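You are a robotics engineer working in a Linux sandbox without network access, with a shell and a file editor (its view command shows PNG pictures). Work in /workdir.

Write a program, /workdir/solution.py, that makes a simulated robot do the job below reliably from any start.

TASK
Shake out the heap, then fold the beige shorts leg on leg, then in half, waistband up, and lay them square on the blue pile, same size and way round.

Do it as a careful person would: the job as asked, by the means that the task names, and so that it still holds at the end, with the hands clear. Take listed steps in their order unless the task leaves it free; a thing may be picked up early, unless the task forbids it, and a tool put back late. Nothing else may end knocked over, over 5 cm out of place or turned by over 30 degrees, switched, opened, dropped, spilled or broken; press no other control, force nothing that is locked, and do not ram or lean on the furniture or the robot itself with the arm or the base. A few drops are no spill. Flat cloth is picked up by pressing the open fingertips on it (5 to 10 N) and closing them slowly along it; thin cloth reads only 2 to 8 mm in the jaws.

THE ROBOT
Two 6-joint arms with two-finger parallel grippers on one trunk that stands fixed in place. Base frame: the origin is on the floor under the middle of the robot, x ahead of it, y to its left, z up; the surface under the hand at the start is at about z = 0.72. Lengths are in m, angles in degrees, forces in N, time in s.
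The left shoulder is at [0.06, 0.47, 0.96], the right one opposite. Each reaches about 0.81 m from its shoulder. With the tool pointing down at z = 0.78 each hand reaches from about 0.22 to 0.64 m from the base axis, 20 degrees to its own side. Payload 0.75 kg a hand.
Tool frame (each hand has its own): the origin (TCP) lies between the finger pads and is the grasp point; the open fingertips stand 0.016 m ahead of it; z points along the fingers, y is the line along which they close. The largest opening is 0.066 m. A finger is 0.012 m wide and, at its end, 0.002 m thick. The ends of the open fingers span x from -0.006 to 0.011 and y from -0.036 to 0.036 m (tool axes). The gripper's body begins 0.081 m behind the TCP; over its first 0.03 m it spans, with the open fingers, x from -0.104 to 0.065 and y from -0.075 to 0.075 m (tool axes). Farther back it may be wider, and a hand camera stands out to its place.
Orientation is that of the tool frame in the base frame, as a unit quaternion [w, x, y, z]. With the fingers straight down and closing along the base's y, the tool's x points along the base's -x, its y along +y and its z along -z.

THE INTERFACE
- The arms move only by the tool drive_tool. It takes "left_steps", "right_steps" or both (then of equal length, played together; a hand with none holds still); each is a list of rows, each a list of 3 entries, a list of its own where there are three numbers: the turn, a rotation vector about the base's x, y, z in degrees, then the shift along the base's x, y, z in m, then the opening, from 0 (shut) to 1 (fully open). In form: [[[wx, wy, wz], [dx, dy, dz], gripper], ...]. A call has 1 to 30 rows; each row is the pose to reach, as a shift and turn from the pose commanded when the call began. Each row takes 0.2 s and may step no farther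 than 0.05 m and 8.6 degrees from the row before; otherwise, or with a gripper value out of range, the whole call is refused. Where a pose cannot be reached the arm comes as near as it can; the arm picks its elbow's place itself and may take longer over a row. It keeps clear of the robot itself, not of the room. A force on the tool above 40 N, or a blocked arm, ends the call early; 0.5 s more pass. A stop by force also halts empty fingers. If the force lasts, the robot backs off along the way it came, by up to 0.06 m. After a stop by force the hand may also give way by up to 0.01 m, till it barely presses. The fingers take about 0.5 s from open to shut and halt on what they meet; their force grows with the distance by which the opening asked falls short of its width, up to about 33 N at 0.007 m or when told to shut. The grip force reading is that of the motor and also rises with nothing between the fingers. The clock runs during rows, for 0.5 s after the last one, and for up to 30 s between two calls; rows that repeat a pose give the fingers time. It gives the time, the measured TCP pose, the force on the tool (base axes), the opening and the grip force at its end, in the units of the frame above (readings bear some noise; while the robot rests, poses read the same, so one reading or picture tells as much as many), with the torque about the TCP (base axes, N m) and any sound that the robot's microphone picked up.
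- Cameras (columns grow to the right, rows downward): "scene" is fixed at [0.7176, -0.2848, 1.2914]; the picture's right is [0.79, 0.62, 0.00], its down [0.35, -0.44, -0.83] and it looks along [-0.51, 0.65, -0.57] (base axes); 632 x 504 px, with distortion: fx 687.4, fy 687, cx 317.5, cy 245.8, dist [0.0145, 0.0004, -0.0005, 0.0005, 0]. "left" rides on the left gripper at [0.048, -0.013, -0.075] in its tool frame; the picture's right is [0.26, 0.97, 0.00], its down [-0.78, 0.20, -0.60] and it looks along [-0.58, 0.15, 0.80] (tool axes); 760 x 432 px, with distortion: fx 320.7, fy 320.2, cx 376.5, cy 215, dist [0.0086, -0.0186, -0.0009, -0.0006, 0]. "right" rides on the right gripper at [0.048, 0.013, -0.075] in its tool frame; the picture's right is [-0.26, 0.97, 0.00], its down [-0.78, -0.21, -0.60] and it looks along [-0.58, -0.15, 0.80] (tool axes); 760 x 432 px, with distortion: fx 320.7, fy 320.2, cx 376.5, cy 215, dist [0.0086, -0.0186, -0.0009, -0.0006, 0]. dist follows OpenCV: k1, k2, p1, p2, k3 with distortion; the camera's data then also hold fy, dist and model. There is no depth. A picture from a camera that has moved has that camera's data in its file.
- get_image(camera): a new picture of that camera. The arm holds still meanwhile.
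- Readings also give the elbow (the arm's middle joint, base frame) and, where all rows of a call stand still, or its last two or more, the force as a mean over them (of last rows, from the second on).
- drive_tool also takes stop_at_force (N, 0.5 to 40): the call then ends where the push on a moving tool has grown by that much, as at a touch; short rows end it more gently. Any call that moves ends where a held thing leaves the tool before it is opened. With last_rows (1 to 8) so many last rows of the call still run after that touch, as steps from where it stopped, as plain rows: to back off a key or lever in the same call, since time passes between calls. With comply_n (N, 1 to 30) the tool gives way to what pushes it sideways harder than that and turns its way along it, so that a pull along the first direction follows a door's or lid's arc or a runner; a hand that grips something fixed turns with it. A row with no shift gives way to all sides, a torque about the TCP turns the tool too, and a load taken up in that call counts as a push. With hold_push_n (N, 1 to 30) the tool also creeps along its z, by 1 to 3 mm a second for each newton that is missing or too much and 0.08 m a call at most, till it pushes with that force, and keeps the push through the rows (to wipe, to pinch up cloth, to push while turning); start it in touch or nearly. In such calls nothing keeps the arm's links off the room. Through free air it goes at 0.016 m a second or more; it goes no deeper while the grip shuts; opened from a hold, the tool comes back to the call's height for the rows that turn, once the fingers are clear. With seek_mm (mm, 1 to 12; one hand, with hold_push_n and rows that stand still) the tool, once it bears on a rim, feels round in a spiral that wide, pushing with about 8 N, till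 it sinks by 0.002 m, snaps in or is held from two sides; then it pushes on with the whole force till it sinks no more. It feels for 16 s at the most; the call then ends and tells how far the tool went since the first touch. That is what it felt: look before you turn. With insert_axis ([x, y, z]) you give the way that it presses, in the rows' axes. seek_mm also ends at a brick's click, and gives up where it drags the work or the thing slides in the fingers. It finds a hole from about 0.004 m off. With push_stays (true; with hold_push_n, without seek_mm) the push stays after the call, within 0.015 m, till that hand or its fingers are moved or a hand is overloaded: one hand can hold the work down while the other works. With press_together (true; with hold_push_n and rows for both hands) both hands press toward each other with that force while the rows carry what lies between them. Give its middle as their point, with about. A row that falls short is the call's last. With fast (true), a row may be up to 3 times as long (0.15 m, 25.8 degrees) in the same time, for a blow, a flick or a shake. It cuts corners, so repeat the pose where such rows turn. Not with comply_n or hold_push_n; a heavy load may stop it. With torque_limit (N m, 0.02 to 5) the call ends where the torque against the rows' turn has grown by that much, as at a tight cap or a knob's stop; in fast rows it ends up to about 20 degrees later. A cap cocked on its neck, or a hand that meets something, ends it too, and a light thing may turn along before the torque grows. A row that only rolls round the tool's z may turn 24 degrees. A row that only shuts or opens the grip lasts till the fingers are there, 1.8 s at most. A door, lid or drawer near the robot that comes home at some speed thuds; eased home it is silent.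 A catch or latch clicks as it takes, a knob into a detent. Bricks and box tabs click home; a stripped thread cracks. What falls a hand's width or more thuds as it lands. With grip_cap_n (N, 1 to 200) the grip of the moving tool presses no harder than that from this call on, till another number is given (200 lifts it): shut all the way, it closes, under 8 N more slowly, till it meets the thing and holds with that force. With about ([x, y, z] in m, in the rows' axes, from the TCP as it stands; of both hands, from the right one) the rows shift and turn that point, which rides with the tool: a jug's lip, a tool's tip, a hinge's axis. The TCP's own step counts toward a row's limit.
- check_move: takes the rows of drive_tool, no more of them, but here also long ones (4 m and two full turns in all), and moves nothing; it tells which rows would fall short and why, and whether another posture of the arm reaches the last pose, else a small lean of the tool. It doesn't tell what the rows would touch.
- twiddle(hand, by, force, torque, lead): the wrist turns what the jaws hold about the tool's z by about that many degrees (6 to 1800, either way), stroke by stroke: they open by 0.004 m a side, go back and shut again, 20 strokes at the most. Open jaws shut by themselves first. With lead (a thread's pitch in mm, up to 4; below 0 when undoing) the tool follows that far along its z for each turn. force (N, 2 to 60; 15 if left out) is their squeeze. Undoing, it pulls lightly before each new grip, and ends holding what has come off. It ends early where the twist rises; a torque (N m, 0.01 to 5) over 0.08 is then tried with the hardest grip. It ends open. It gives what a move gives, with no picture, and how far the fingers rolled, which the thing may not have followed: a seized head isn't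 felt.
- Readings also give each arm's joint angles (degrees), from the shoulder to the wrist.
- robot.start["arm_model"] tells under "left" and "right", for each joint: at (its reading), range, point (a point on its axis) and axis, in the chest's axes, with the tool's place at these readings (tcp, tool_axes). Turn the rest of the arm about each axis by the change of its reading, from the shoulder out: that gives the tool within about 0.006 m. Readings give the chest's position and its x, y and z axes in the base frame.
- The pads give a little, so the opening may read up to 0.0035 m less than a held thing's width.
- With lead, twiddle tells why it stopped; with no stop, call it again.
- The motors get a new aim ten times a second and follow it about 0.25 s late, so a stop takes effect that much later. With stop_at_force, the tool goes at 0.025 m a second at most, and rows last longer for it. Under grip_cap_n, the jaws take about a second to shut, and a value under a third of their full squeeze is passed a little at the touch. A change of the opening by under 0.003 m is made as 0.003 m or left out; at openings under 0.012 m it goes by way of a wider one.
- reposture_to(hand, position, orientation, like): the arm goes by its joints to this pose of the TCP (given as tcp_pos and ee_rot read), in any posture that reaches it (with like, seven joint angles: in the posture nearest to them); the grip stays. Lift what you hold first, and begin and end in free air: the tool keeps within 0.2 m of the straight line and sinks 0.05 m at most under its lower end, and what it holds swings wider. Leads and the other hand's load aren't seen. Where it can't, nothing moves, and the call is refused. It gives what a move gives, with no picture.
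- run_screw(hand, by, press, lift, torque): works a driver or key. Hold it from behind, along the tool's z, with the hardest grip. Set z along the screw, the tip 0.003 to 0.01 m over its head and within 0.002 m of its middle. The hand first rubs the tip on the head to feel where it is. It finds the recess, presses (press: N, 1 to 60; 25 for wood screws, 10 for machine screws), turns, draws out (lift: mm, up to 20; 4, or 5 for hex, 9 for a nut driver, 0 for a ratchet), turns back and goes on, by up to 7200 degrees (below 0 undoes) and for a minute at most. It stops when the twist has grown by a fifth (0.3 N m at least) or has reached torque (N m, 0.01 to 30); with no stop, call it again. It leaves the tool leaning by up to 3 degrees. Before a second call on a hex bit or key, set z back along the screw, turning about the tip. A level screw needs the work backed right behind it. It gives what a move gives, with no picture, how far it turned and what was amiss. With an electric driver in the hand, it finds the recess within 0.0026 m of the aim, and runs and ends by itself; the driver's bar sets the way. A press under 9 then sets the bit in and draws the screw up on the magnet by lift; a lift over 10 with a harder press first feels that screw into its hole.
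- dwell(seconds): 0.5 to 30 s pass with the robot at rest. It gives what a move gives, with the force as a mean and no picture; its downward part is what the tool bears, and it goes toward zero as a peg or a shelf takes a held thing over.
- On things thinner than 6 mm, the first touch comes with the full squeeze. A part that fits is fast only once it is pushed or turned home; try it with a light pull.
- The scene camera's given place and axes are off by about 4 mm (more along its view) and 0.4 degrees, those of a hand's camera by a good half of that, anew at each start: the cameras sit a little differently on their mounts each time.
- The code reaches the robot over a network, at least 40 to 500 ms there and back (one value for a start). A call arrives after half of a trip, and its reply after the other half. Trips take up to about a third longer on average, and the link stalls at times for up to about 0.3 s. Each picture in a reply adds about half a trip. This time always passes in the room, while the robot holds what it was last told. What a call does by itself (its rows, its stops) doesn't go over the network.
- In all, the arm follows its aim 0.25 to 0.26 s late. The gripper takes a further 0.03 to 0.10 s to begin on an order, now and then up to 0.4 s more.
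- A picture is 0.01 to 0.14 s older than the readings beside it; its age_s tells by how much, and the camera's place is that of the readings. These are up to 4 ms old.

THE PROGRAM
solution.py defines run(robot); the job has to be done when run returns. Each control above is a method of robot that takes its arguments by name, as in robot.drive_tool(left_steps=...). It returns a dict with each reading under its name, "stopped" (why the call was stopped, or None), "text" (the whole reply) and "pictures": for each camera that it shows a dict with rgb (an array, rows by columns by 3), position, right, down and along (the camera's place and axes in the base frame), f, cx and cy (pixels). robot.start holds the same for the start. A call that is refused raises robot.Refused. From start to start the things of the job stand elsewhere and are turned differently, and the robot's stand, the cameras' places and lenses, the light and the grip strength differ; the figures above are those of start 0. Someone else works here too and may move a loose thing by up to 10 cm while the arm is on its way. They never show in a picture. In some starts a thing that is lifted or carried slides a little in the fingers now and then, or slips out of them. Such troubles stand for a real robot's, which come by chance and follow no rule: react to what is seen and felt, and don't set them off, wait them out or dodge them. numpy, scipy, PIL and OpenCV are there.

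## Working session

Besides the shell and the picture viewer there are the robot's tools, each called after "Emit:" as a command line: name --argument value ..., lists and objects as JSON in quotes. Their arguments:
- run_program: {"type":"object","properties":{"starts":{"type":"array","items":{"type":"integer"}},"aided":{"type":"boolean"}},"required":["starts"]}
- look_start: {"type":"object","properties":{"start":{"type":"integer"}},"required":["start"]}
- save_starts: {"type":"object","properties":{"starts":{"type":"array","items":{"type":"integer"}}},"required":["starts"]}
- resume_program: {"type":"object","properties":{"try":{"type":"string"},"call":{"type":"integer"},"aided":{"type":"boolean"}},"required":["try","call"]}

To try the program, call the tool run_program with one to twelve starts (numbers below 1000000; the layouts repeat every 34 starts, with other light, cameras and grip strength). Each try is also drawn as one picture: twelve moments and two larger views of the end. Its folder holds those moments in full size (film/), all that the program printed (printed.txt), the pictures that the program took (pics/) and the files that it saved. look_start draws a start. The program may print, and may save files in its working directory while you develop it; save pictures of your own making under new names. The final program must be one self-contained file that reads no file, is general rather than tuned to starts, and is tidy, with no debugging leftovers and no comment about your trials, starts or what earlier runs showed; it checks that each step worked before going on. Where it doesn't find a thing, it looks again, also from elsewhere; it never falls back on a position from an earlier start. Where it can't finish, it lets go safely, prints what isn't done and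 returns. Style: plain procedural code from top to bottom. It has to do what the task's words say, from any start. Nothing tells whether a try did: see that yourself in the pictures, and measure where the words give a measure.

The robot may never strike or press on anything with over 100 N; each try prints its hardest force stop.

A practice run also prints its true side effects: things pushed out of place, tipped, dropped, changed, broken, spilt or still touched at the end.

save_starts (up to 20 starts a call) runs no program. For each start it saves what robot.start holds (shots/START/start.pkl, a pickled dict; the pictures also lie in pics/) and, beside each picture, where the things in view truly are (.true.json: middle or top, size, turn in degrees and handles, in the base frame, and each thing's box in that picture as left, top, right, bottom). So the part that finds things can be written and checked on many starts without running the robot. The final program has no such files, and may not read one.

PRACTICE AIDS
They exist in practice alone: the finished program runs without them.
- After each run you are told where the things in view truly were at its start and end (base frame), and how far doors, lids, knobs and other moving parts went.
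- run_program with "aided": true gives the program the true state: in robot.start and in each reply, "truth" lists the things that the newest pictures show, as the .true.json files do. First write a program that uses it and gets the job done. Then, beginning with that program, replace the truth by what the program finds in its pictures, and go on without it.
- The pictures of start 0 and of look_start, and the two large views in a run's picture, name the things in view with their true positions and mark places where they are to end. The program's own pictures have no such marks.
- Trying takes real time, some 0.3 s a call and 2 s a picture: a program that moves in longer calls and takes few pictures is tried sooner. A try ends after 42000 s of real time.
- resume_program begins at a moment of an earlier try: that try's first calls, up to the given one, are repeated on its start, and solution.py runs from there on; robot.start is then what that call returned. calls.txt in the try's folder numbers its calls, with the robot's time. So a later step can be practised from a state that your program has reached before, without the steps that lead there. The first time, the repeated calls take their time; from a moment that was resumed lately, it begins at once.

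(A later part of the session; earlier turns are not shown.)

```bash
cd /workdir; cat dev/c_find.py; sed -n 1,330p dev/d_job.py
```

```text
def find_cloth(views):
    """Where the beige cloth covers the table, and where bare table was seen."""
    kinds = np.array([top_view(view, TABLE + 0.006) for view in views])
    bare = morph((kinds == GREEN).any(0), cv2.MORPH_OPEN, 0.004)
    tan = (kinds == TAN).any(0) & ~bare & box_mask(S['fit']['table'], -0.006) & ~box_mask(S['fit']['board'], 0.008)
    found = blobs(morph(morph(tan, cv2.MORPH_CLOSE, 0.002), cv2.MORPH_OPEN, 0.002))
    warmth = np.zeros(MAP_SHAPE)
    for view, kind in zip(views, kinds):
        rgb = top_view(view, TABLE + 0.006, 'rgb') + 3.0
        warmth += (kind == TAN) * (1 - rgb[..., 2] / rgb[..., 0])
    warmth /= np.maximum((kinds == TAN).sum(0), 1)
    found = [blob for blob in found if cells_of(blob)[:, 1].min() < S['fit']['board'][1]]
    return max(found, key=lambda blob: (warmth[blob] ** 2).sum()) if found else None, bare


def find_corners(cloth, bare):
    """The corners of the cloth's outline that stand against bare table."""
    line = outline(cloth)
    length = np.r_[0, np.cumsum(np.linalg.norm(np.diff(line[::2], axis=0), axis=1))]
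    line = np.stack([np.interp(np.arange(0, length[-1], CELL), length, axis) for axis in line[::2].T], 1)
    back, ahead = unit(np.roll(line, 7, 0) - line), unit(np.roll(line, -7, 0) - line)
    opening = (heading(back.T) - heading(ahead.T)) % 360
    near_bare = morph(bare, cv2.MORPH_DILATE, 0.008)
    corners = []
    for i in np.flatnonzero(opening < 140):
        if np.roll(opening, 8 - i)[:17].argmin() != 8:
            continue
        arms = [line[(i + way_round * np.arange(3, 17)) % len(line)] for way_round in (1, -1)]
        edges = [unit(arm[7:].mean(0) - arm[:7].mean(0)) for arm in arms]
        angle = (heading(edges[1]) - heading(edges[0])) % 360
        if not 40 < angle < 135 or sample(near_bare, np.vstack(arms)).mean() < 0.8:
            continue
        reach = np.linalg.solve(np.array([edges[0], -edges[1]]).T, arms[1].mean(0) - arms[0].mean(0))
        point = arms[0].mean(0) + reach[0] * edges[0]
        runs = []
        for way_round, edge in zip((1, -1), edges):
            rest = line[(i + way_round * np.arange(4, 120)) % len(line)] - point
            astray = np.abs(rest @ towards(heading(edge) + 90)) > 0.002 + 0.1 * np.abs(rest @ edge)
            runs.append(CELL * (4 + np.r_[astray, True].argmax()))
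        ring = point + 0.045 * towards(np.arange(0, 360, 5)).T
        corners.append({'point': point, 'edges': edges, 'angle': angle, 'runs': runs,
                        'blunt': np.linalg.norm(line - point, axis=1).min(), 'crowd': sample(cloth, ring).mean()})
    return corners


def find_basket(views):
    """A box around the grey basket, or None; its footprint is grey both at its foot and at its rim."""
    kinds = np.array([top_view(view, TABLE + height) for view in views for height in (0.008, BASKET_HEIGHT)])
    grey = np.isin(kinds, (BLUE, GREY_BLUE)).sum(0) > 6 * np.isin(kinds, (GREEN, TAN)).sum(0) + 0.3 * (kinds == 0).sum(0)
    grey &= box_mask(S['fit']['table'], 0.01) & ~box_mask(S['fit']['board'], 0.08)
    found = [blob for blob in blobs(morph(morph(grey, cv2.MORPH_CLOSE, 0.006), cv2.MORPH_OPEN, 0.014))
             if cells_of(blob)[:, 1].max() < S['fit']['board'][1]]
    return fit_box(found[0]) if found else None


def roundness(corner):
    """Small for the sharp square corner of a waistband, large for a fold."""
    return corner['blunt'] / 0.002 + abs(corner['angle'] - 90) / 12 + abs(corner['crowd'] - 0.26) / 0.04


def edge_point(cloth, point, outward, lane=0.012):
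    """Where the cloth ends on the way outward through point."""
    along, across = np.meshgrid(np.arange(-0.07, 0.07, CELL), np.linspace(-lane, lane, 7))
    inside = sample(cloth, point + along[..., None] * outward + across[..., None] * towards(heading(outward) + 90))
    return point + outward * (along[inside].max() if inside.any() else 0.0)


def tip_of(mask, angle):
    """The point of a mask that lies farthest towards angle."""
    line = outline(mask)
    reach = line @ towards(angle)
    return line[reach > reach.max() - 0.003].mean(0)


def edge_line(cloth, a, b):
    """A place on the edge that runs about from a to b with the cloth on its left, headed along it."""
    outward = towards(heading(b - a) - 90)
    edge = np.array([edge_point(cloth, a + (b - a) * s, outward, CELL) for s in np.linspace(0.08, 0.92, 20)])
    fit = cv2.fitLine(np.float32(edge), cv2.DIST_L1, 0, 1e-4, 1e-4).ravel()
    return np.r_[fit[2:], heading(fit[:2] * np.sign(fit[:2] @ (b - a)))]


def waist_ends(cloth, left, right):
    """The two ends of the waistband's edge, which lies towards the robot from about left to about right."""
    edge, ends = edge_line(cloth, left, right), []
    outward = towards(edge[2] - 90)
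    for guess, sideways in ((left, -towards(edge[2])), (right, towards(edge[2]))):
        end = within(edge, (seen_from(edge, guess)[0], 0.024))
        end = edge_point(cloth, end, sideways, 0.006) + 0.024 * outward
        ends.append(edge_point(cloth, end - 0.022 * sideways, outward) + 0.022 * sideways)
    return ends


def inseams(view, point, down):
    """The left and the right leg's inner edge abreast of point: the borders of the darkest line along the legs."""
    offsets = np.arange(0.1, -0.1, -CELL)
    line = point + offsets[:, None] * towards(heading(down) + 90)
    strip = sample(top_view(view, TABLE + 0.006, 'rgb')[..., 0], line + np.arange(-0.016, 0.017, CELL)[:, None, None] * down)
    dark = cv2.morphologyEx(strip, cv2.MORPH_BLACKHAT, np.ones((1, 35))).mean(0) * (1 - (offsets / 0.1) ** 2)
    runs = np.flatnonzero(np.diff(np.r_[False, dark >= dark.max() / 2, False])).reshape(-1, 2)
    return line[max(runs, key=lambda run: (dark[run[0]:run[1]] ** 2).sum()) - [0, 1]]


def fold_corner(cloth, planned):
    """Where the second fold is to meet the first one, headed down the legs of the doubled shorts."""
    place = planned
    for _ in range(2):
        fold = edge_line(cloth, *within(place, [(-0.2, 0), (0.06, 0)]))
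        waist, hem = (edge_line(cloth, *within(place, end)) for end in ([(-RISE, 0.18), (-RISE, 0.04)], [(LEG, 0.07), (LEG, 0.25)]))
        along = seen_from(fold, [waist[:2], hem[:2], planned[:2]])[:, 0] + [S['pile'][2], -LEG, 0]
        place = np.r_[within(fold, (np.clip(along[0], np.median(along) - 0.008, np.median(along) + 0.008), 0)), fold[2]]
    note('along', along - along[2])  # DEV
    return place


def cloth_shift(view, cloth, point, level):
    """How far the cloth's outline near point lies from its place in the map; None if it is gone."""
    kind, centre, span = top_view(view, level + 0.008), tuple(np.round(to_cell(point))), 12
    tan = (kind == TAN) & ~box_mask(S['fit']['board'], 0.012)
    seen = cv2.getRectSubPix(np.float32(tan) - np.isin(kind, (GREEN, BLUE, GREY_BLUE)), (49, 49), centre)
    if np.abs(seen).sum() < 200:
        return np.zeros(2)
    known = cv2.getRectSubPix(np.float32(cloth) * 2 - 1, (49 + 2 * span,) * 2, centre)
    agreement = cv2.matchTemplate(known, seen, cv2.TM_CCORR).ravel() / np.abs(seen).sum()
    shifts = (span - np.mgrid[:2 * span + 1, :2 * span + 1][::-1].reshape(2, -1).T) * CELL
    best = np.argmax(agreement - 2.5 * np.linalg.norm(shifts, axis=1))
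    note('track', np.round(shifts[best] * 1000), float(agreement[best]))  # DEV
    return shifts[best] if agreement[best] > 0.55 else None


def cloth_evidence(views, level):
    """Cell by cell, 1 where the views show cloth at this level, -1 where they show none, 0 where they can't tell."""
    seen = np.zeros(MAP_SHAPE, np.float32)
    for view in views:
        kind, eye = top_view(view, level), view['place']
        board, top = (polygon_mask(eye[:2] + (line - eye[:2]) * (eye[2] - level) / (eye[2] - TABLE - height))
                      for line, height in ((box_corners(S['fit']['board']), BOARD_THICKNESS),
                                           (within(S['goal'], S['shape']), PILE_HEIGHT)))
        wood = morph(board & ~top, cv2.MORPH_DILATE, 0.006)
        seen += np.float32((kind == TAN) & ~wood) - np.isin(kind, (GREEN, BLUE))
    return np.clip(seen, -1, 1)


def find_shape(views, guess, pivot, stiffness):
    """The place near guess of cloth with the pile's outline; it turns freely about pivot, and shifts against stiffness."""
    on_pile = sample(box_mask(S['pile']), within(guess, 0.7 * S['shape'])).mean()
    seen = cv2.GaussianBlur(cloth_evidence(views, TABLE + 0.012 + PILE_HEIGHT * on_pile), (0, 0), 4)
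    half, span, fits = 125, 35, []
    patch = cv2.getRectSubPix(seen, (2 * (half + span) + 1,) * 2, tuple(to_cell(guess)))
    shifts = (np.mgrid[:2 * span + 1, :2 * span + 1][::-1].reshape(2, -1).T - span) * CELL
    for turn in range(-25, 26):
        line = np.int32(np.round(within(np.array([half, half, guess[2] + turn]), S['shape'] / CELL)))
        stencil = cv2.fillPoly(np.zeros((2 * half + 1,) * 2, np.float32), [line], 1)
        swing = within(np.r_[pivot, turn], guess[:2] - pivot) - guess[:2]
        score = cv2.matchTemplate(patch, stencil, cv2.TM_CCORR).ravel() - stiffness * ((shifts - swing) ** 2).sum(1) / CELL ** 2
        fits.append((score.max() - 0.3 * turn ** 2, guess + np.r_[shifts[score.argmax()], turn]))
    return max(fits, key=lambda fit: fit[0])[1]


# ---------------------------------------------------------------- looking

def picture(h):
    reply = S['robot'].get_image(camera=h)
    record(h, reply)  # DEV
    view = make_view(h, reply['pictures'][h])
    return settle(view) if 'board' in S['fit'] else view


def rest_way(h):
    p = np.array([0.33, 0.42 * SIDE[h], 1.08])
    return way(p, radial(h, p, 15, 60 * SIDE[h]), 1, 0.12, by_joints=True)


def look_way(h, xy, height, swing=0):
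    """Waypoint from which the hand's camera sees xy from above, between its fingers."""
    for lean_to in azimuth(h, xy) + SIDE[h] * np.arange(swing, -41, -10):
        for lean in range(47, 100, 4):
            tool = orient(lean_to + 155 * SIDE[h], lean, lean_to)
            ray = tool.apply([-0.78, 0.13 * SIDE[h], 0.62])
            p = at(xy, TABLE) + ray * height / ray[2] - tool.apply([0.048, -0.013 * SIDE[h], -0.075])
            if reachable(h, p, tool, 0.025):
                return way(p, tool, 1, 0.12, by_joints=True)
    note('NO LOOK', h, xy)  # DEV
    return rest_way(h)


def look(targets, height, swings=(0,), parked=()):
    """Pictures from above of each hand's target."""
    views = []
    for swing in swings:
        ways = {h: [look_way(h, xy, height, swing)] for h, xy in targets.items()}
        move({**ways, **{h: [rest_way(h)] for h in parked}}, hold=1)
        views += [picture(h) for h in targets]
    return views


def watch():
    """A picture of the pile and what lies beside it, from the right hand high on its own side."""
    wrist = at(SHOULDER['right'][:2] + 0.4 * towards(azimuth('right', S['pile'])), 1.38)
    tool = radial('right', wrist, 15 + np.degrees(np.arctan2(distance('right', S['pile']) - 0.53, 0.55)), -150)
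    if (tool * S['right'][1].inv()).magnitude() > np.radians(5):
        move({'right': [way(wrist + HAND * tool.apply(UP), tool, 1, 0.12, by_joints=True)]}, hold=1)
    return picture('right')


def survey():
    """Looks round, calibrates the cameras and finds table, pile, heap and clutter."""
    views = [make_view(h, start) for h, start in S['robot'].start['pictures'].items()]
    for rise in (0.0, 0.1):
        for x, y, z, lean, twist in SURVEY_POSES:
            move({h: [way([x, y * SIDE[h], z + rise], radial(h, [x, y * SIDE[h]], lean, twist * SIDE[h]), 1, 0.1)]
                  for h in HANDS}, hold=1)
            views += [picture(h) for h in HANDS]
        table = guess_table(views)
        if table is None:
            continue
        S['fit']['table'] = table
        calibrate(views, (0.15, 0.08, 0.04))
        pile = find_pile(views)
        if pile is None:
            continue
        S['fit']['board'] = guess_board(views, fit_box(pile))
        calibrate(views, (0.04, 0.02))
        cloth, pile = find_cloth(views)[0], find_pile(views)
        if cloth is None or pile is None:
            continue
        S['pile'] = fit_box(pile)
        S['middle'], S['basket'] = cells_of(cloth).mean(0), find_basket(views)
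        S['clutter'] = np.zeros(MAP_SHAPE, bool) if S['basket'] is None else box_mask(S['basket'], 0.008)
        S['near'] = np.sort(box_corners(S['fit']['table'])[:, 0])[:2].mean()
        S['room'] = [cells_of(S['clutter'])[:, 1].max(initial=-0.35), box_corners(S['fit']['board'])[:, 1].min()]
        note('survey', S['near'], np.array(S['room']), S['pile'], S['fit']['left'][6:].round(1), S['fit']['right'][6:].round(1))  # DEV
        return True
    return False


# ---------------------------------------------------------------- handling cloth

def touch_point(xy, tool, level):
    """Where the TCP is when the fingertips touch the level at xy."""
    axes = tool.as_matrix()
    tip = TIP_DEPTH * axes[:, 2]
    return at(xy - tip[:2], level - tip[2] - min(0.011 * axes[2, 0], -0.006 * axes[2, 0]))


def clears_clutter(p, tool):
    """Whether the gripper keeps off what else stands on the table."""
    body = p + tool.apply(GRIPPER)
    return not (sample(S['clutter'], body) & (body[:, 2] < TABLE + BASKET_HEIGHT + 0.005)).any()


def has_room(p, tool):
    """Whether the gripper and the wrist keep off the clutter and off the robot's own stand."""
    along = tool.apply(UP)[0]
    return p[0] - 0.07 * along > NEAREST and p[0] - 0.29 * along > NEAREST - 0.08 and clears_clutter(p, tool)


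def clears_left_arm(left, p, tool):
    """Whether the right gripper keeps to the right of the left arm in its pose left."""
    wrist = (left[0] - 0.27 * left[1].apply(UP))[:2]
    body = p + tool.apply([[0, 0, -HAND], [-0.085, 0, -0.11]])
    return seen_from(np.r_[wrist, azimuth('left', wrist)], body[:, :2])[:, 1].max() < -0.095


def pinch_tool(h, places, yaws, leeway=30, best_lean=0, left=None):
    """The tool with level fingertips and about the best lean that reaches the places, its pads about along one of yaws."""
    choices = [(abs(off) * 20 / max(leeway, 1) + abs(lean - best_lean) + 25 * rank, yaw + off, lean)
               for rank, yaw in enumerate(yaws) for off in range(-leeway, leeway + 1, 10) for lean in range(-36, 46, 4)]
    for _, yaw, lean in sorted(choices):
        tool = orient(yaw, lean, yaw if abs(wrap(yaw - azimuth(h, places[0]))) < 90 else yaw + 180)
        if all(has_room(p, tool) and reachable(h, p - 0.01 * UP, tool, 0.012) and (not left or clears_left_arm(left, p, tool))
               for p in (touch_point(xy, tool, TABLE) for xy in places)):
            return tool
    return None


def edge_bite(h, point, outward, yaws, **limits):
    """A pinch over an edge: one finger pins the cloth, the other sweeps in from beside it."""
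    start = point + outward * (HALF_OPENING - BITE)
    places = [start, start - outward * SWEEP]
    return places + [pinch_tool(h, places, yaws, **limits)]


def ridge_bite(h, edge, outward, yaw, inset, offs=range(0, 91, 10), left=None):
    """A pinch of all layers next to an edge: both fingers stand on the cloth, with the pads as near yaw as the arm allows."""
    for off in offs:
        place = edge - outward * max(inset, MARGIN + HALF_OPENING * towards(off)[1])
        tool = pinch_tool(h, [place], [yaw - SIDE[h] * off], 0, left=left)
        if tool is not None:
            break
    return [place, place - 0.002 * outward, tool]


def corner_bite(h, corner, facing, **limits):
    """A pinch across the tip of a corner."""
    inward = unit(sum(corner['edges']))
    place = corner['point'] + inward * (0.018 + corner['blunt'])
    return [place, place + 0.003 * inward, pinch_tool(h, [place], [heading(inward) + facing], 50, **limits)]


def holds(hands, least=0.0005):
    return all(least < S['reply'][h + '_width'] < 0.035 for h in hands)


def press(touch):
    """Sinks the fingertips of each hand onto its touch point till they push on the cloth."""
    for h in touch:
        S['sent'][h] = reading(h)
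    push = {'hold': 5, 'tries': 1, 'hold_push_n': PUSH, 'insert_axis': [0, 0, -1]}
    if not move({h: [way(touch[h] + 0.004 * UP, rows=3)] for h in touch}, **push):
        move({h: [way(rows=3)] for h in touch}, **push)
    report('press', touch)  # DEV
    for h in touch:
        S[h][0] = at(S[h][0], measured(h)[0][2] - 0.005)
        S['sent'][h] = with_errors(h, *S[h][:2], -1)


def pinch(bites, cloth, level=TABLE, opening=1.0):
    """Presses the open fingertips down and closes them; a bite is where they land, where they meet, and the tool."""
    if any(tool is None for _, _, tool in bites.values()):
        note('no tool', {h: b[0].round(3) for h, b in bites.items()})  # DEV
        return False
    S['facing'].update({h: 90 * np.sign(tool.apply([-1, 0, 0])[1]) for h, (_, _, tool) in bites.items()})
    touch = {h: touch_point(start - SKID * towards(azimuth(h, start)), tool, level) for h, (start, _, tool) in bites.items()}
    ways = {}
    for h, (_, _, tool) in bites.items():
        back = -tool.apply(UP) if tool.apply([1, 0, 0])[2] < 0 else UP
        above = way(touch[h] + 0.09 * back + 0.08 * UP, tool, 1, 0.11, by_joints=True)
        ways[h] = [above if turn == h else way() for turn in bites] + [way(touch[h] + 0.09 * back)]
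    if not move(ways):
        return False
    tag('hover')  # DEV
    for h in bites if level == TABLE and cloth is not None else ():
        shift = cloth_shift(picture(h), cloth, bites[h][0], level)
        if shift is None:
            return False
        touch[h][:2] += shift
    move({h: [way(touch[h] + 0.055 * UP, grip=opening), way(touch[h] + 0.025 * UP)] for h in bites})
    report('low', bites)  # DEV
    press(touch)
    meet = {h: S[h][0] + at(end - start, 0) for h, (start, end, _) in bites.items()}
    move({h: [way(meet[h], grip=0.15, rows=5), way(meet[h] + 0.006 * UP, grip=0)] for h in bites}, hold=1, grip_cap_n=200)
    report('shut', bites)  # DEV
    move({h: [way(meet[h] + 0.012 * UP, grip=0), way(rows=2), way(meet[h] + 0.05 * UP, rows=2)] for h in bites},
         grip_cap_n=SQUEEZE)
    report('lift', bites)  # DEV
    if not holds(bites, 0.0012):
        release(bites)
        return False
    return True


def release(hands, away=np.zeros(2), rise=0.0):
    """Opens the fingers, and on leaving wipes what stood up between them down towards away."""
    ways = {}
    for h in hands:
        p, tool = S[h][:2]
        ways[h] = []
        for far, up, grip, rows in ((0.01, 0.002 + rise, 0.55, 3), (0.04, 0.01 + rise, 0.55, 3), (0.048, 0.05, 0.55, 2),
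                                    (0.03, 0.13, 1, 2)):
            pose = p + at(far * away, up), tool
            if not (reachable(h, *pose) and clears_clutter(*pose)):
                pose = carry(h, pose[0] + GRIP_DEPTH * tool.apply(UP), tool_yaw(h), lean=30)['pose'][:2]
            ways[h].append(way(*pose, grip, rows=rows))
    move(ways, grip_cap_n=200)


def carry(h, tip, yaw, step=0.048, lean=0):
    """Waypoint that brings the fingertips to tip, or as far above it as the clutter asks for."""
    for rise in np.arange(0, 0.13, 0.01):
        p, tool = reach_pose(h, np.r_[max(tip[0], STAND), tip[1], tip[2] + rise], yaw, lean)
        if all(clears_clutter(p + at(0.02 * towards(angle), -0.012), tool) for angle in range(0, 360, 90)):
            break
    return way(p, tool, step=step)


def tool_yaw(h):
    """The yaw that the hand's tool would have if it stood upright, counted on from the arm's own heading."""
    _, _, z, w = (S[h][1] * DOWN.inv()).as_quat()
    return azimuth(h, S[h][0]) + wrap(2 * np.degrees(np.arctan2(z, w)) - azimuth(h, S[h][0]))


def dangle(xy, z, wrist, step):
    """Waypoint for the left hand while the shorts hang from it; wrist is its twist and its swing."""
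    return way(*reach_pose('left', at(xy, z), azimuth('left', xy) + wrist[0], 42, wrist[1]), step=step, by_joints=True)


def shake(hands, times):
    move({h: [way(S[h][0] - 0.1 * k * UP, step=0.12) for _ in range(times) for k in (1, 0)] for h in hands}, hold=1)
    report('shake', hands)  # DEV
    return holds(hands)


def carry_between(span, stations):
    """Carries an edge between the hands; a station is its middle, its yaw, the row length and the tools' lean."""
    move({h: [carry(h, middle + at(SIDE[h] * span / 2 * towards(yaw + 90), 0), yaw + S['facing'][h], step, lean)
              for middle, yaw, step, lean in stations] for h in HANDS})
    return holds(HANDS)


def fling(lane):
    """Shakes the shorts by their waistband, swings them out along the lane and draws them back to its start."""
    far = max((s for s in np.arange(0.2, 0.42, 0.01)
               if all(distance(h, within(lane, (s, SIDE[h] * WAIST_SPAN / 2))) < FARTHEST for h in HANDS)), default=0.2)
    stroke = np.interp(far, (0.25, 0.33), (0.35, 0.3))
    track = [(far - stroke, 1.31, 0.08, 57), (far, 1.27, stroke / 2.9, 66), (far + 0.008, 1.265, 0.1, 66),
             (far + 0.008, 1.16, 0.12, 63), (far - 0.03, 1.06, 0.12, 54), (0.13, 0.86, 0.07, 27), (0.03, 0.77, 0.045, 0),
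             (0, TABLE + 0.012, 0.03, 0)]
    stations = [(at(within(lane, (s, 0)), z), lane[2], step, lean) for s, z, step, lean in track]
    if not (carry_between(WAIST_SPAN - 0.05, [([0.36, lane[1], 1.0], 0, 0.06, 30)])
            and carry_between(WAIST_SPAN, stations[:1]) and shake(HANDS, 3)):
        return False
    snap('scene', 'spread'); note('fling', lane, float(far))  # DEV
    return carry_between(WAIST_SPAN, stations[1:])


def put_down():
    """Lays whatever the hands still hold on the middle of the table, and lets go."""
    x, y = max(0.33, S['near'] + 0.12), np.clip(S['room'][0] + 0.22, 0.02, 0.14)
    if holds(HANDS):
        span = np.linalg.norm(fingertip('left') - fingertip('right'))
        carry_between(span, [([0.5, y, 1.2], 0, 0.07, 54), ([x, y, TABLE + 0.03], 0, 0.05, 33)])
    else:
        for h in HANDS:
            if holds([h]):
                tips = [0.45, y - 0.12 * SIDE[h], 1.25], [0.45, y, 0.95], [0.42, y + 0.1 * SIDE[h], TABLE + 0.05]
                move({OTHER[h]: [rest_way(OTHER[h])]})
                move({h: [carry(h, tip, -90 * SIDE[h], 0.07) for tip in tips]})
    held = [h for h in HANDS if holds([h])]
    if held:
        S['hints'], S['middle'] = [fingertip(held[-1])[:2]], np.array([x + 0.1, y])
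        release(held)


# ---------------------------------------------------------------- making room

def see_basket(xy):
    """Looks for the basket about xy; whether it was seen whole."""
    tag('basket')  # DEV
    for height, swing in ((0.5, 0), (0.58, 30), (0.58, -20)):
        box = find_basket(look({'right': xy}, height, (swing,)))
        note('basket', box, TR.get('work basket'))  # DEV
        if box is not None and np.abs(box - S['basket'])[2:4].max() < 0.03:
            S['basket'][[0, 1, 4]], S['clutter'] = box[[0, 1, 4]], box_mask(box, 0.008)
            return True
    return False


def wall_pose(place):
    """The pose in which the right hand holds the near end of the basket's right wall when the basket is at place."""
    p = at(within(place, [0.05, 0] - S['basket'][2:4] / 2), TABLE + BASKET_HEIGHT - 0.014)
    tools = [orient(place[2], lean, place[2]) for lean in sorted(range(0, 57, 2), key=lambda lean: abs(lean - 32))]
    return p, next((tool for tool in tools if reachable('right', p, tool, 0.008)), tools[0])


def slide_basket(goal):
    """The right hand slides the basket to the place goal; whether it was seen there."""
    for _ in range(3):
        poses = [wall_pose(place) for place in np.linspace(S['basket'][[0, 1, 4]], goal, 5)]
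        p, tool = poses[0]
        move({'right': [way(p + 0.1 * UP, tool, 1, 0.11, by_joints=True), way(p + 0.05 * UP), way(p, rows=2)]})
        move({'right': [way(grip=0, rows=4)]}, hold=1, grip_cap_n=WALL_GRIP)
        report('wall', ['right'])  # DEV
        held = holds(['right'])
        if held:
            move({'right': [way(*pose, step=0.03) for pose in poses[1:]]})
            report('slid', ['right']); snap('scene', 'slid'); snap('right', 'slid')  # DEV
        p, tool = S['right'][:2]
        move({'right': [way(grip=0.7, rows=3), way(p + 0.06 * (UP - tool.apply(UP)), rows=3)]}, grip_cap_n=200)
        if not see_basket(goal[:2] if held else S['basket'][:2]):
            return False
        if np.linalg.norm(S['basket'][:2] - goal[:2]) < 0.025 and abs(S['basket'][4] - goal[2]) < 12:
            return True
    return False


def far_corner():
    """The place in the table's far right corner where the basket is out of the way."""
    table = S['fit']['table']
    return np.r_[within(table[[0, 1, 4]], ((table - S['basket'])[2:4] / 2 - 0.012) * [1, -1]), table[4]]


# ---------------------------------------------------------------- shaking out

def take_first_corner():
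    """The left hand pinches the corner of the heap that looks most like one of the waistband's."""
    for attempt in range(4):
```

```bash
cd /workdir; sed -n 331,723p dev/d_job.py; cat dev/devlib.py dev/e19.py dev/e20.py dev/build.sh
```

```text
        tag('heap')  # DEV
        cloth, bare = find_cloth(look({'left': S['middle']}, 0.42 + 0.04 * attempt, (0, SWING), ['right']))
        if cloth is None:
            continue
        S['middle'] = cells_of(cloth).mean(0)
        corners = sorted(find_corners(cloth, bare), key=lambda corner: roundness(corner) + 60 * min(
            [np.linalg.norm(corner['point'] - hint) for hint in S['hints']], default=0))
        dev_corner(corners, (2, 3))  # DEV
        bites = (corner_bite('left', corner, 180) for corner in corners[:3])
        bite = next((bite for bite in bites if bite[2] is not None), None)
        if bite and pinch({'left': bite}, cloth, opening=0.72):
            return True
    return False


def far_corners(cloth, bare, goal):
    """The corners near goal that may end the waistband, whose other end the left hand holds."""
    held, found = fingertip('left'), []
    for corner in find_corners(cloth, bare):
        span, to_hand = np.linalg.norm(at(corner['point'], TABLE) - held), unit(held[:2] - corner['point'])
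        if (0.26 < span < 0.38 and max(edge @ to_hand for edge in corner['edges']) > 0.3
                and np.linalg.norm(corner['point'] - goal) < 0.13 and roundness(corner) < 8):
            found.append(corner)
    dev_corner(sorted(found, key=roundness), (2, 3), find_corners(cloth, bare), held)  # DEV
    return sorted(found, key=roundness)


def take_second_corner():
    """Shakes the shorts from the left hand, lays them out in a curve, and pinches the waistband's far corner."""
    goal = np.array([max(0.33, S['near'] + 0.14), np.clip(S['room'][0] + 0.11, min(0.05, S['room'][1] - 0.24), 0.08)])
    shear = np.array([[1, max(0.05 - goal[1], 0) / 0.55], [0, 1]])
    curve = (((-0.033, 0.295), 1.37, 0.1), ((-0.043, 0.32), 1.26, 0.08), ((0.06, 0.04), 1.09, 0.07),
             ((0.1, -0.072), 1.02, 0.06), ((0.2, -0.077), 0.95, 0.05), ((0.275, -0.07), 0.875, 0.04))
    peeling = (((0.285, 0.03), (-0.01, -0.075), 0.4), ((0.25, 0.16), (0.02, -0.11), 0.43), ((0.16, 0.26), (0.02, -0.11), 0.43))
    for wrist in WRISTS:
        here, twist = S['left'][0], -inverse('left', *S['left'][:2])[0][5]
        move({'left': [dangle(here[:2], here[2] + 0.1, (twist, 0), 0.05), dangle(goal + [0.055, 0.05], 1.41, wrist, 0.08)],
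              'right': [way(), rest_way('right')]})
        if not shake(['left'], 2):
            return False
        dev_hang()  # DEV
        move({'left': [dangle(goal + offset @ shear, z, wrist, step) for offset, z, step in curve]})
        for offset, aim, height in peeling:
            move({'left': [dangle(goal + offset @ shear, 0.875, wrist, 0.04)]})
            S['hints'], S['middle'] = [fingertip('left')[:2]], goal + [0.1, 0.08]
            if not holds(['left']):
                return False
            tag('fan%d' % (100 * offset[1]))  # DEV
            cloth, bare = find_cloth(look({'right': goal + aim}, height))
            for corner in far_corners(cloth, bare, goal)[:1] if cloth is not None else ():
                if pinch({'right': corner_bite('right', corner, 0, best_lean=28)}, cloth, opening=0.72):
                    S['facing'] = {'left': 90, 'right': 90}
                    return holds(HANDS)
        tag('x')  # DEV
        move({'right': [rest_way('right')]})
    return False


def lay_flat():
    """Flings the shorts out between the pile and the clutter, and lets go."""
    board = box_corners(S['fit']['board'])[2]
    lane = np.array([max(0.31, S['near'] + 0.08), min(board[1] - 0.225, np.clip(S['room'][0] + 0.24, 0.07, 0.13)), 5])
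    laid = fling(lane)
    S['hints'], S['middle'] = [fingertip(h)[:2] + [-0.03, INSET * SIDE[h]] for h in HANDS], within(lane, (0.1, 0))
    if laid:
        release(HANDS, np.array([-0.9, 0.0]))
    return laid


def see_flat():
    """The shorts as they were laid out, the waistband's ends and how open they lie; None if they are not there."""
    tag('flat')  # DEV
    cloth, bare = find_cloth(look({h: S['middle'] + [0.01, 0.16 * SIDE[h]] for h in HANDS}, 0.58))
    if cloth is None:
        return None
    left, right = S['hints'] = waist_ends(cloth, *S['hints'])
    shape = [(0.0, 0.18), (0.2, 0.24), (0.4, 0.24), (0.4, -0.24), (0.2, -0.24), (0.0, -0.18)]
    covered = 1 - bare[polygon_mask(within(np.r_[(left + right) / 2, heading(left - right) - 90], shape))].mean()
    note('flat', left, right, float(np.linalg.norm(left - right)), float(covered)); truth('flat')  # DEV
    return cloth, left, right, covered


def shake_out():
    """From the heap to shorts that lie open with their waistband towards the robot; gives them and their centre line."""
    if not (take_first_corner() and take_second_corner() and lay_flat()):
        return None
    for attempt, (least_waist, least_cover) in enumerate(((0.37, 1.0), (0.345, 0.85), (0.34, 0.75), (0.34, 0.75))):
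        flat = see_flat()
        if flat is None or flat[3] < 0.5:
            return None
        cloth, left, right, covered = flat
        across, down = unit(left - right), towards(heading(left - right) - 90)
        waist = edge_point(cloth, (left + right) / 2, -down)
        hem = edge_point(cloth, waist + (RISE + LEG) * down, down, 0.07)
        note('centre', waist, hem, float((hem - waist) @ down))  # DEV
        stretched = (hem - waist) @ down > 0.42
        if stretched and covered > least_cover and least_waist < np.linalg.norm(left - right) < 0.42:
            return cloth, waist, hem, down
        if S['reply']['time_s'] > 118: return cloth, waist, hem, down  # DEV
        if attempt == 3 or attempt and not stretched:
            return None
        bites = {h: edge_bite(h, end - SIDE[h] * across * INSET, -down, [heading(-SIDE[h] * across)])
                 for h, end in zip(HANDS, (left, right))}
        if pinch(bites, cloth) and not lay_flat():
            return None


# ---------------------------------------------------------------- folding

def free_table():
    """How far each cell lies from the table's edge, the pile and the clutter."""
    return depth_in(box_mask(S['fit']['table']) & ~S['clutter'] & ~box_mask(S['fit']['board'], -0.01))


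def clearance(room, place, corners):
    """The least room along the line through these corners of a place."""
    return sample(room, within(place, np.linspace(corners[:-1], corners[1:], 6))).min()


def doubled_place():
    """Where the doubled shorts are to lie so that there is room to lay them and both hands reach their fold line."""
    room = free_table()

    def cost(place):
        inner, outer, waist, hem = within(place, [(0, MARGIN), (SLANT, 0.23), (HEM - RISE, HEM), (LEG - HEM, HEM)])
        margins = np.r_[clearance(room, place, DOUBLED[1:5]), outer[0] - NEAREST - 0.035, 0.69 - distance('right', outer),
                        0.745 - distance('right', waist), 0.68 - distance('left', inner), hem[0] - 0.5, waist[0] - 0.46,
                        place[1] - S['room'][0] - 0.19]
        return np.exp(-margins / 0.02).sum() + np.exp(-clearance(room, place, DOUBLED[[4, 5, 0, 1]]) / 0.04) + abs(place[2] - 95) / 80

    return min((np.array([x, y, turn]) for x in np.arange(0.52, 0.64, 0.01) for y in np.arange(-0.06, 0.36, 0.015)
                for turn in range(80, 116, 5)), key=cost)


def folded_place():
    """Where the corner between both folds is to lie so that the shorts trail from there square onto the pile."""
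    room, goal, final = free_table(), box_corners(S['pile'])[1], S['pile'][4]

    def cost(place):
        length = np.linalg.norm(goal - place[:2])
        steer = 0.19 * (final - place[2]) / length
        astray = wrap(heading(goal - place[:2]) - (final + place[2]) / 2 - 123 - steer)
        far_left, far_right, near_right = within(place, [(0.335, -0.02), (0.335, -0.25), (0, -0.25)])
        margins = np.r_[clearance(room, place, [(0, 0), (0.34, 0), (0.34, -0.2), (0.26, -0.31), (0, -0.3)]),
                        near_right[0] - NEAREST, 0.77 - distance('left', far_left), 0.77 - distance('right', far_right)]
        return np.exp(-margins / 0.02).sum() + (steer / 25) ** 2 + (astray / 12) ** 2 + length

    return min((np.array([x, y, turn]) for x in np.arange(0.28, 0.52, 0.015) for y in np.arange(0.04, 0.46, 0.015)
                for turn in range(-45, 11, 5)), key=cost)


def hang_and_lay(span, drop, lane, direction, lean):
    """Lifts the line between the hands till both halves hang from it, then lays them down along the lane to its start."""
    tips = [fingertip(h)[:2] for h in HANDS]
    here = np.r_[np.mean(tips, 0), heading(tips[0] - tips[1]) - 90]
    S['facing'] = {h: tool_yaw(h) - here[2] for h in HANDS}
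    turning = np.linspace(here, np.r_[within(lane, (-0.2 * direction, 0)), lane[2]], 5)
    rising = [(at(turning[1], 0.97), turning[1, 2], 0.05, lean)] + [(at(p, 1.17), p[2], 0.07, 0) for p in turning[2:]]
    if not (carry_between(span, rising) and shake(HANDS, 2)):
        return False
    snap('scene', 'line'); report('hung'); note('span', float(span), float(np.linalg.norm(fingertip('left') - fingertip('right'))))  # DEV
    track = ((drop + 0.075, drop + 0.065, 0.06), (drop + 0.065, drop + 0.015, 0.025), (drop + 0.015, drop - 0.045, 0.045),
             (0.18, 0.116, 0.05), (0.14, 0.075, 0.06), (0.07, 0.05, 0.04), (0, 0.028, 0.04))
    scale = min(direction, (within(lane, (0, span / 2))[0] - STAND) / (track[0][0] * towards(lane[2])[0]))
    return carry_between(span, [(at(within(lane, (-scale * s, 0)), TABLE + z), lane[2], step, lean) for s, z, step in track])


def take_inseams(waist, hem, down):
    """The right hand draws the waistband up till the left one can pinch both legs by their hems."""
    for attempt, (x, height) in enumerate(PULLS):
        tag('gap%d' % attempt)  # DEV
        move({'right': [carry('right', at(waist + (x - waist[0]) * down, TABLE + height), tool_yaw('right'), 0.03, 36)]})
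        hem = hem - 0.04 * down
        views = look({'left': waist + 0.34 * down}, 0.41, (10,))
        cloth, _ = find_cloth(views)
        if cloth is None or not holds(['right']):
            continue
        hem = edge_point(cloth, hem, down, 0.07)
        left, right = inseams(views[0], hem - HEM * down, down)
        hem = (edge_point(cloth, left + 0.03 * towards(heading(down) + 90), down)
               + edge_point(cloth, right - 0.03 * towards(heading(down) + 90), down)) / 2
        middle = hem - HEM * down
        note('inseams', hem, float(height), left, right, float(np.linalg.norm(left - right)))  # DEV
        bite = [middle, middle - 0.002 * down, pinch_tool('left', [middle], [heading(down)], 20)]
        if np.linalg.norm(left - right) < WIDEST_GAP and pinch({'left': bite}, cloth):
            return holds(HANDS)
    return False


def fold_legs(cloth, waist, hem, down):
    """Takes the shorts up by their centre line, so that leg falls on leg, and lays them down; gives where."""
    bite = ridge_bite('right', waist + 0.004 * towards(heading(down) + 90), -down, heading(down), 0.025)
    if not (pinch({'right': bite}, cloth) and take_inseams(waist, hem, down)):
        return None
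    span, place = (hem - bite[1]) @ down - HEM, doubled_place()
    lane = np.r_[within(place, (LEG - HEM - span / 2 - 0.027, 0.03)), place[2] - 90]
    if not hang_and_lay(span + SLACK, DOUBLED[:, 1].max(), lane, 1, 0):
        return None
    report('laid'); note('place', place)  # DEV
    S['hints'], S['middle'] = [within(place, DOUBLED[5])], within(place, (-0.06, 0.14))
    release(HANDS, towards(place[2] - 90), 0.004)
    return place


def fold_bites(ends, place, depth):
    """The bites at both ends of the fold line, depth farther in than usual; the left hand turns to make room."""
    across = towards(place[2] + 90)
    for off in range(0, 81, 16):
        inner = ridge_bite('left', ends[0], -across, place[2] - 90, MARGIN + depth / 2, [off])
        left = None if inner[2] is None else (touch_point(inner[0], inner[2], TABLE), inner[2])
        outer = ridge_bite('right', ends[1], across, place[2] - 90, 0.034 + depth, left=left)
        if left and outer[2] is not None:
            break
    dev_bites(inner, outer)  # DEV
    return {'left': inner, 'right': outer}


def take_fold_line(planned):
    """The hands pinch all layers at both ends of the line that halves the doubled shorts, if these lie neatly."""
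    for attempt in range(3):
        tag('doubled')  # DEV
        cloth, _ = find_cloth(look(dict(zip(HANDS, within(planned, [(0.09, 0.19), (-0.26, 0.15)]))), 0.55 + 0.02 * attempt))
        if cloth is None:
            continue
        place = fold_corner(cloth & ~S['clutter'], planned)
        ends = [edge_point(cloth, within(place, end), towards(place[2] + side))
                for end, side in (((-SLANT / 2, 0), -90), (DOUBLED[4] + (SLANT, 0), 90))]
        note('doubled', place, seen_from(place, ends), 'true', seen_from(place, np.array(dev_corners())[:, :2]))  # DEV
        if not 0.25 < np.linalg.norm(ends[0] - ends[1]) < 0.32:
            return False
        if not pinch(fold_bites(ends, place, 0), cloth):
            continue
        for depth in (0.014, 0.028, 0.028):
            thin = {h: bite for h, bite in fold_bites(ends, place, depth).items() if not holds([h], BOTH_LEGS)}
            if not thin:
                break
            release(thin)
            pinch(thin, None)
        return holds(HANDS, BOTH_LEGS)
    return False


def fold_half(place):
    """Takes the doubled shorts up by their fold line and lays them down with the waistband on top; gives where."""
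    if not take_fold_line(place):
        return None
    span, place = np.linalg.norm(fingertip('left') - fingertip('right')), folded_place()
    if not hang_and_lay(span + SLACK / 2, RISE - 0.018, np.r_[within(place, (0, -0.135)), place[2]], -1, 33):
        return None
    report('over'); note('place', place)  # DEV
    S['hints'], S['middle'] = [within(place, (RISE, -0.18))], within(place, (0.13, -0.14))
    release(['right'], towards(place[2] - 135), 0.004)
    return place


# ---------------------------------------------------------------- stacking

def see_pile():
    """Finds where the pile's top is now, and its outline."""
    tag('pile')  # DEV
    for height in (0.56, 0.62):
        pile = find_pile(look({'left': S['pile'][:2]}, height, (SWING, 0), ['right']))
        if pile is not None:
            S['fit']['board'][:2] += (fit_box(pile) - S['pile'])[:2]
            S['pile'] = fit_box(pile)
            S['goal'] = S['pile'][[0, 1, 4]]
            S['shape'] = seen_from(S['goal'], outline(pile))
            note('pile', S['pile'], TR.get('folded blue shorts'))  # DEV
            return True
    return False


def see_folded(corner):
    """Where the folded shorts lie, whose corner the left hand holds, and how far they are off the pile's size."""
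    tag('folded')  # DEV
    hand = np.r_[fingertip('left')[:2], corner[2]]
    guess = np.r_[within(hand, S['pile'][2:4] * [0.5, -0.5] - [0.03, -0.04]), corner[2]]
    for height in (0.56, 0.62):
        views = look({'right': S['middle'] + [0.02, 0.03]}, height)
        cloth, place = find_cloth(views)[0], find_shape(views, guess, hand[:2], 1)
        if cloth is None:
            continue
        line = outline(cloth)
        line = seen_from(place, line[np.linalg.norm(line - hand[:2], axis=1) > 0.13])
        if len(line):
            note('folded', place, 'grip', seen_from(place, hand[:2]), 'size', np.ptp(line, axis=0)); truth('folded')  # DEV
            return place, np.abs(np.ptp(line, axis=0) - BULGE - S['pile'][2:4]).max()
    return None, np.inf


def tow_path(lead, place):
    """Where to draw the point lead so that the cloth trails from place onto the pile: the places on the way, and the miss."""
    grip = seen_from(place, lead)
    arm = grip - HEAVIEST
    trail = np.linalg.norm(arm) + 0.007 / np.linalg.norm(arm)

    def follow(x):
        points, turns = [lead], [place[2]]
        for steer in np.interp(np.linspace(0, 5, 20), range(6), x[1:]):
            points.append(points[-1] + x[0] / 20 * towards(turns[-1] + heading(arm) + steer))
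            turns.append(turns[-1] + np.degrees(x[0] / 20 * towards(steer)[1] / trail))
        last = np.r_[within(np.r_[points[-1], turns[-1]], -grip), turns[-1]]
        return np.c_[points, turns], (last - S['goal']) * [1, 1, 0.003]

    length = np.linalg.norm((S['goal'] - place)[:2]) + 0.01
    best = least_squares(lambda x: np.r_[follow(x)[1] / 0.003, x / [0.3, 60, 60, 60, 50, 35, 25]], np.r_[length, np.zeros(6)],
                         bounds=([0] + [-60] * 6, [1.7 * length + 0.05] + [60] * 6), x_scale=[0.1] + [20] * 6, max_nfev=30)
    track, miss = follow(best.x)
    return track, np.linalg.norm(miss)


def tow_bite(cloth, place, corner, side):
    """A pinch over one side of the folded shorts, next to one of their corners; both are named by their heading."""
    tip, outward = tip_of(cloth, place[2] + corner), towards(place[2] + side)
    along = unit(place[:2] - tip - outward * ((place[:2] - tip) @ outward))
    return edge_bite('left', edge_point(cloth, tip + 0.032 * along, outward), outward,
                     [place[2] + side - 90, place[2] + side + 90])


def tow(place, side, stages):
    """Draws the folded shorts onto the pile by what the left hand holds, steering by the right hand's camera."""
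    slope, grip = depth_in(box_mask(S['pile'])), seen_from(place, fingertip('left')[:2])
    yaw, lag = tool_yaw('left') - place[2], np.zeros(2)
    tag('carry')  # DEV
    for rows in stages:
        lead = fingertip('left')[:2]
        track, miss = tow_path(lead, place)
        if np.linalg.norm(track[-1, :2] - lead) < 0.005 or not holds(['left']):
            break
        stops = track[rows:0:-max(1, int(0.035 / np.linalg.norm(track[1, :2] - lead)))][::-1]
        heights = TABLE + np.interp(sample(slope, stops), (-0.12, -0.06), (0.035, PILE_HEIGHT + LIFT))
        move({'left': [carry('left', at(stop[:2] + lag, z), yaw + stop[2]) for stop, z in zip(stops, heights)]})
        hand = np.r_[fingertip('left')[:2], stops[-1, 2]]
        lag = np.clip(lag + (stops[-1] - hand)[:2], -0.012, 0.012)
        place = find_shape([watch()], np.r_[within(hand, -grip), hand[2]], hand[:2], 4)
        note('towed', float(miss), 'aim', stops[-1], 'hand', fingertip('left'), 'seen', place, 'grip', seen_from(place, hand[:2]))  # DEV
    move({'left': [carry('left', at(fingertip('left')[:2] + lag, TABLE + PILE_HEIGHT + 0.014), yaw + place[2], 0.02)]})
    release(['left'], towards(place[2] + side))
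    return place


def stack(place):
    """Brings the folded shorts onto the pile and squares them up; gives how far their edges are off."""
    side = 165
    for attempt in range(4):
        if holds(['left']):
            place = tow(place, side, (14, 20, 20) if sample(box_mask(S['pile']), place) else (8, 7, 8, 10, 14, 20))
        tag('end')  # DEV
        place = find_shape(look({'left': place[:2]}, 0.56, (SWING, 0), ['right']), place, place[:2], 0.3)
        miss = np.abs(seen_from(S['goal'], within(place, S['shape'])) - S['shape']).max()
        note('stacked', place - S['goal'], float(miss)); truth('end'); snap('scene', 'final')  # DEV
        if attempt == 1 or S['reply']['time_s'] > 215: break  # DEV
        if miss < 0.013 + 0.002 * attempt or attempt == 3:
            break
        cloth = polygon_mask(within(place, S['shape']))
        bite, side = min(((tow_bite(cloth, place, *grip), grip[1]) for grip in TOW_GRIPS),
                         key=lambda choice: tow_path(choice[0][1], place)[1] + (choice[0][2] is None))
        pinch({'left': bite}, cloth, TABLE + (PILE_HEIGHT + 0.008) * sample(box_mask(S['pile']), bite[1]))
    return miss


# ---------------------------------------------------------------- the job

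def do_job():
    """Gives None when the job is done, else what is left undone."""
    if not survey():
        return 'the table, the pile or the heap was not found, so the shorts are neither folded nor stacked'
    for attempt in range(3):
        flat = shake_out()
        doubled = fold_legs(*flat) if flat else None
        corner = fold_half(doubled) if doubled is not None and see_pile() else None
        place, misfit = (None, np.inf) if corner is None else see_folded(corner)
        if misfit < 0.06:
            miss = stack(place)
            if max(miss, misfit) > 0.025:
                return 'the folded shorts are %.1f cm off in size and lie %.1f cm off the pile' % (100 * misfit, 100 * miss)
            return None
        put_down()
        if S['reply']['time_s'] > 100: return 'dev stop'  # DEV
    return 'the shorts could not be folded, and they are not on the pile'


def run(robot):
    S.update(robot=robot, reply=robot.start, hints=[], facing={},
             fit={'scene': np.zeros(6), 'left': np.zeros(12), 'right': np.zeros(12)})
    S['sent'] = {h: reading(h) for h in HANDS}
    for h in HANDS:
        S[h] = measured(h) + [1.0]
    dev_start()  # DEV
    undone = do_job()
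    move({h: [rest_way(h)] for h in HANDS})
    if undone:
        print('Not done: %s.' % undone)
import time,pickle,warnings
warnings.filterwarnings('ignore')
T0=time.time(); TR={}; LOG=[]; D={'tag':'survey'}
def note(*a):
    with open('log.txt','a') as f: print('[%d|%.1f]'%(time.time()-T0,S['reply']['time_s']),*[np.round(x,3).tolist() if isinstance(x,(np.ndarray,float)) else x for x in a],file=f)
def report(tag,hands=HANDS):
    r=S['reply']
    for h in hands:
        m=measured(h); note(tag,h,m[0],'err',np.round((m[0]-S[h][0])*1000).astype(int),'r',np.round(np.degrees((S[h][1].inv()*m[1]).as_rotvec()),1),'Fz',r[h+'_force'][2],'w',r[h+'_width']*1000,'g',r[h+'_grasp_force'])
def absorb(r):
    for t in r.get('truth',[]) or []:
        if t['name'].startswith('folded') and t['centre'][2]<0.745: continue
        TR[t['name']]=t
def truth(tag=''):
    t=TR.get('beige shorts')
    if t: note('  TRUTH',tag,t['own_corners'],'neck',t['neck'],'top',t['top_z'],'open',t['lies_open'],{k:v for k,v in t.items() if k not in('name','box','own_corners','neck','centre','top_z','lies_open','corners')} or '',t['corners'] if tag in('folded','end') else '')
    return t
def tag(t): D['tag']=t
def record(h,r,tag=None):
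    absorb(r)
    LOG.append(dict(h=h,tag=tag or D['tag'],truth=dict(TR),t=S['reply']['time_s'],reply={k:v for k,v in S['reply'].items() if k not in('pictures','text','truth')}))
    pickle.dump(LOG,open('log.pkl','wb'))
    pickle.dump({k:v for k,v in S.items() if k in('fit','near','room','pile','middle','hints')},open('state.pkl','wb'))
def snap(h,tag):
    r=S['robot'].get_image(camera=h); record(h,r,tag); return truth(tag) if any(t['name']=='beige shorts' for t in r.get('truth') or []) else None
def dev_start():
    robot=S['robot']
    for h in HANDS+('scene',): record(h,robot.start,'start')
    D['v']=v=int(abs(robot.start['left_tcp_pos'][0])*1e4); globals().update(variant(v)); note('start',v,variant(v))
def dev_corner(corners,idx,every=None,held=None):
    t=TR.get('beige shorts')
    def miss(c): return min(np.linalg.norm(c['point']-t['own_corners'][i][:2]) for i in idx) if t else 0
    truth(D['tag'])
    for c in (corners if every is None else every)[:6]: note('   corner','*' if miss(c)<.033 else ' ',c['point'],round(c['angle']),'round',round(roundness(c),1),'runs',np.array(c['runs']),'span',0. if held is None else float(np.linalg.norm(at(c['point'],TABLE)-held)))
    if corners and miss(corners[0])>0.033: note('VISION WRONG',corners[0]['point'])
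    return [c for c in corners if miss(c)<=0.033]
STARTS=[0,1,6,8,12,14,10,21,3,5,17,27]
def variant(v): return {}
def dev_corners(): return TR['beige shorts']['own_corners']+[TR['beige shorts']['neck']] if 'beige shorts' in TR else np.zeros((4,3))
def dev_hang(): pass
def dev_bites(*a): note('bites',[(b[0].round(3).tolist(),None if b[2] is None else (round(heading(b[2].apply([-1,0,0]))),round(np.degrees(np.arccos(-.99999*b[2].apply(UP)[2]))))) for b in a])
STARTS=[0,1,6,8,12,14,10,21,3,5,17,27]
def variant(v): return {}
def dev_corners(): return TR['beige shorts']['own_corners']+[TR['beige shorts']['neck']] if 'beige shorts' in TR else np.zeros((4,3))
def dev_hang(): pass
def dev_bites(*a): note('bites',[(b[0].round(3).tolist(),None if b[2] is None else (round(heading(b[2].apply([-1,0,0]))),round(np.degrees(np.arccos(-.99999*b[2].apply(UP)[2]))))) for b in a])
def variant(v): return dict(WALL_GRIP=(8,14,25)[v%3])
def probe():
    for h,y,z,yaw,lean,to in [('left',y,z,yaw,l,180) for y in(.14,.22,.28) for z,yaw,l in((.744,90,0),(.744,-90,0),(.744,-90,20),(.8,-90,0),(.86,-90,0))]+[('right',y,z,yaw,l,to) for y in(-.22,-.12,.04) for z,yaw,l,to in((.744,90,0,0),(.744,90,20,180),(.736,0,0,0),(.85,0,0,0),(.85,0,20,180),(.85,0,36,75),(.9,0,0,0))]:
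        R=orient(yaw,lean,to); p0,R0=S['sent'][h][:2]; xs=np.arange(.32,.1,-.01)
        try: r=S['robot'].check_move(**{h+'_steps':[[np.degrees((R*R0.inv()).as_rotvec()).tolist(),(np.array([x,y,z])-p0).tolist(),0.] for x in xs]}); note('probe',h,y,z,yaw,lean,to,r['text'][:330].replace('\n',' '))
        except Exception as e: note('probe',h,y,z,yaw,'EXC',e)
def do_job():
    if not survey(): return 'survey'
    note('basket0',S['basket'],TR.get('work basket')); home=S['basket'][[0,1,4]]
    note('goal',far_corner()); a=slide_basket(far_corner()); b=slide_basket(home); print(a,b,WALL_GRIP)
    if D['v']%4==0:
        move({h:[way([.36,.25*SIDE[h],.95],orient(0),1,.1,by_joints=True) if h=='right' else way([.45,.5,.95],orient(0),1,.1,by_joints=True)] for h in HANDS}); probe()
#!/bin/bash
cd /workdir; cat dev/a_arm.py dev/b_see.py dev/c_find.py dev/d_job.py dev/devlib.py dev/$1.py > solution.py; python3 -m py_compile solution.py
```

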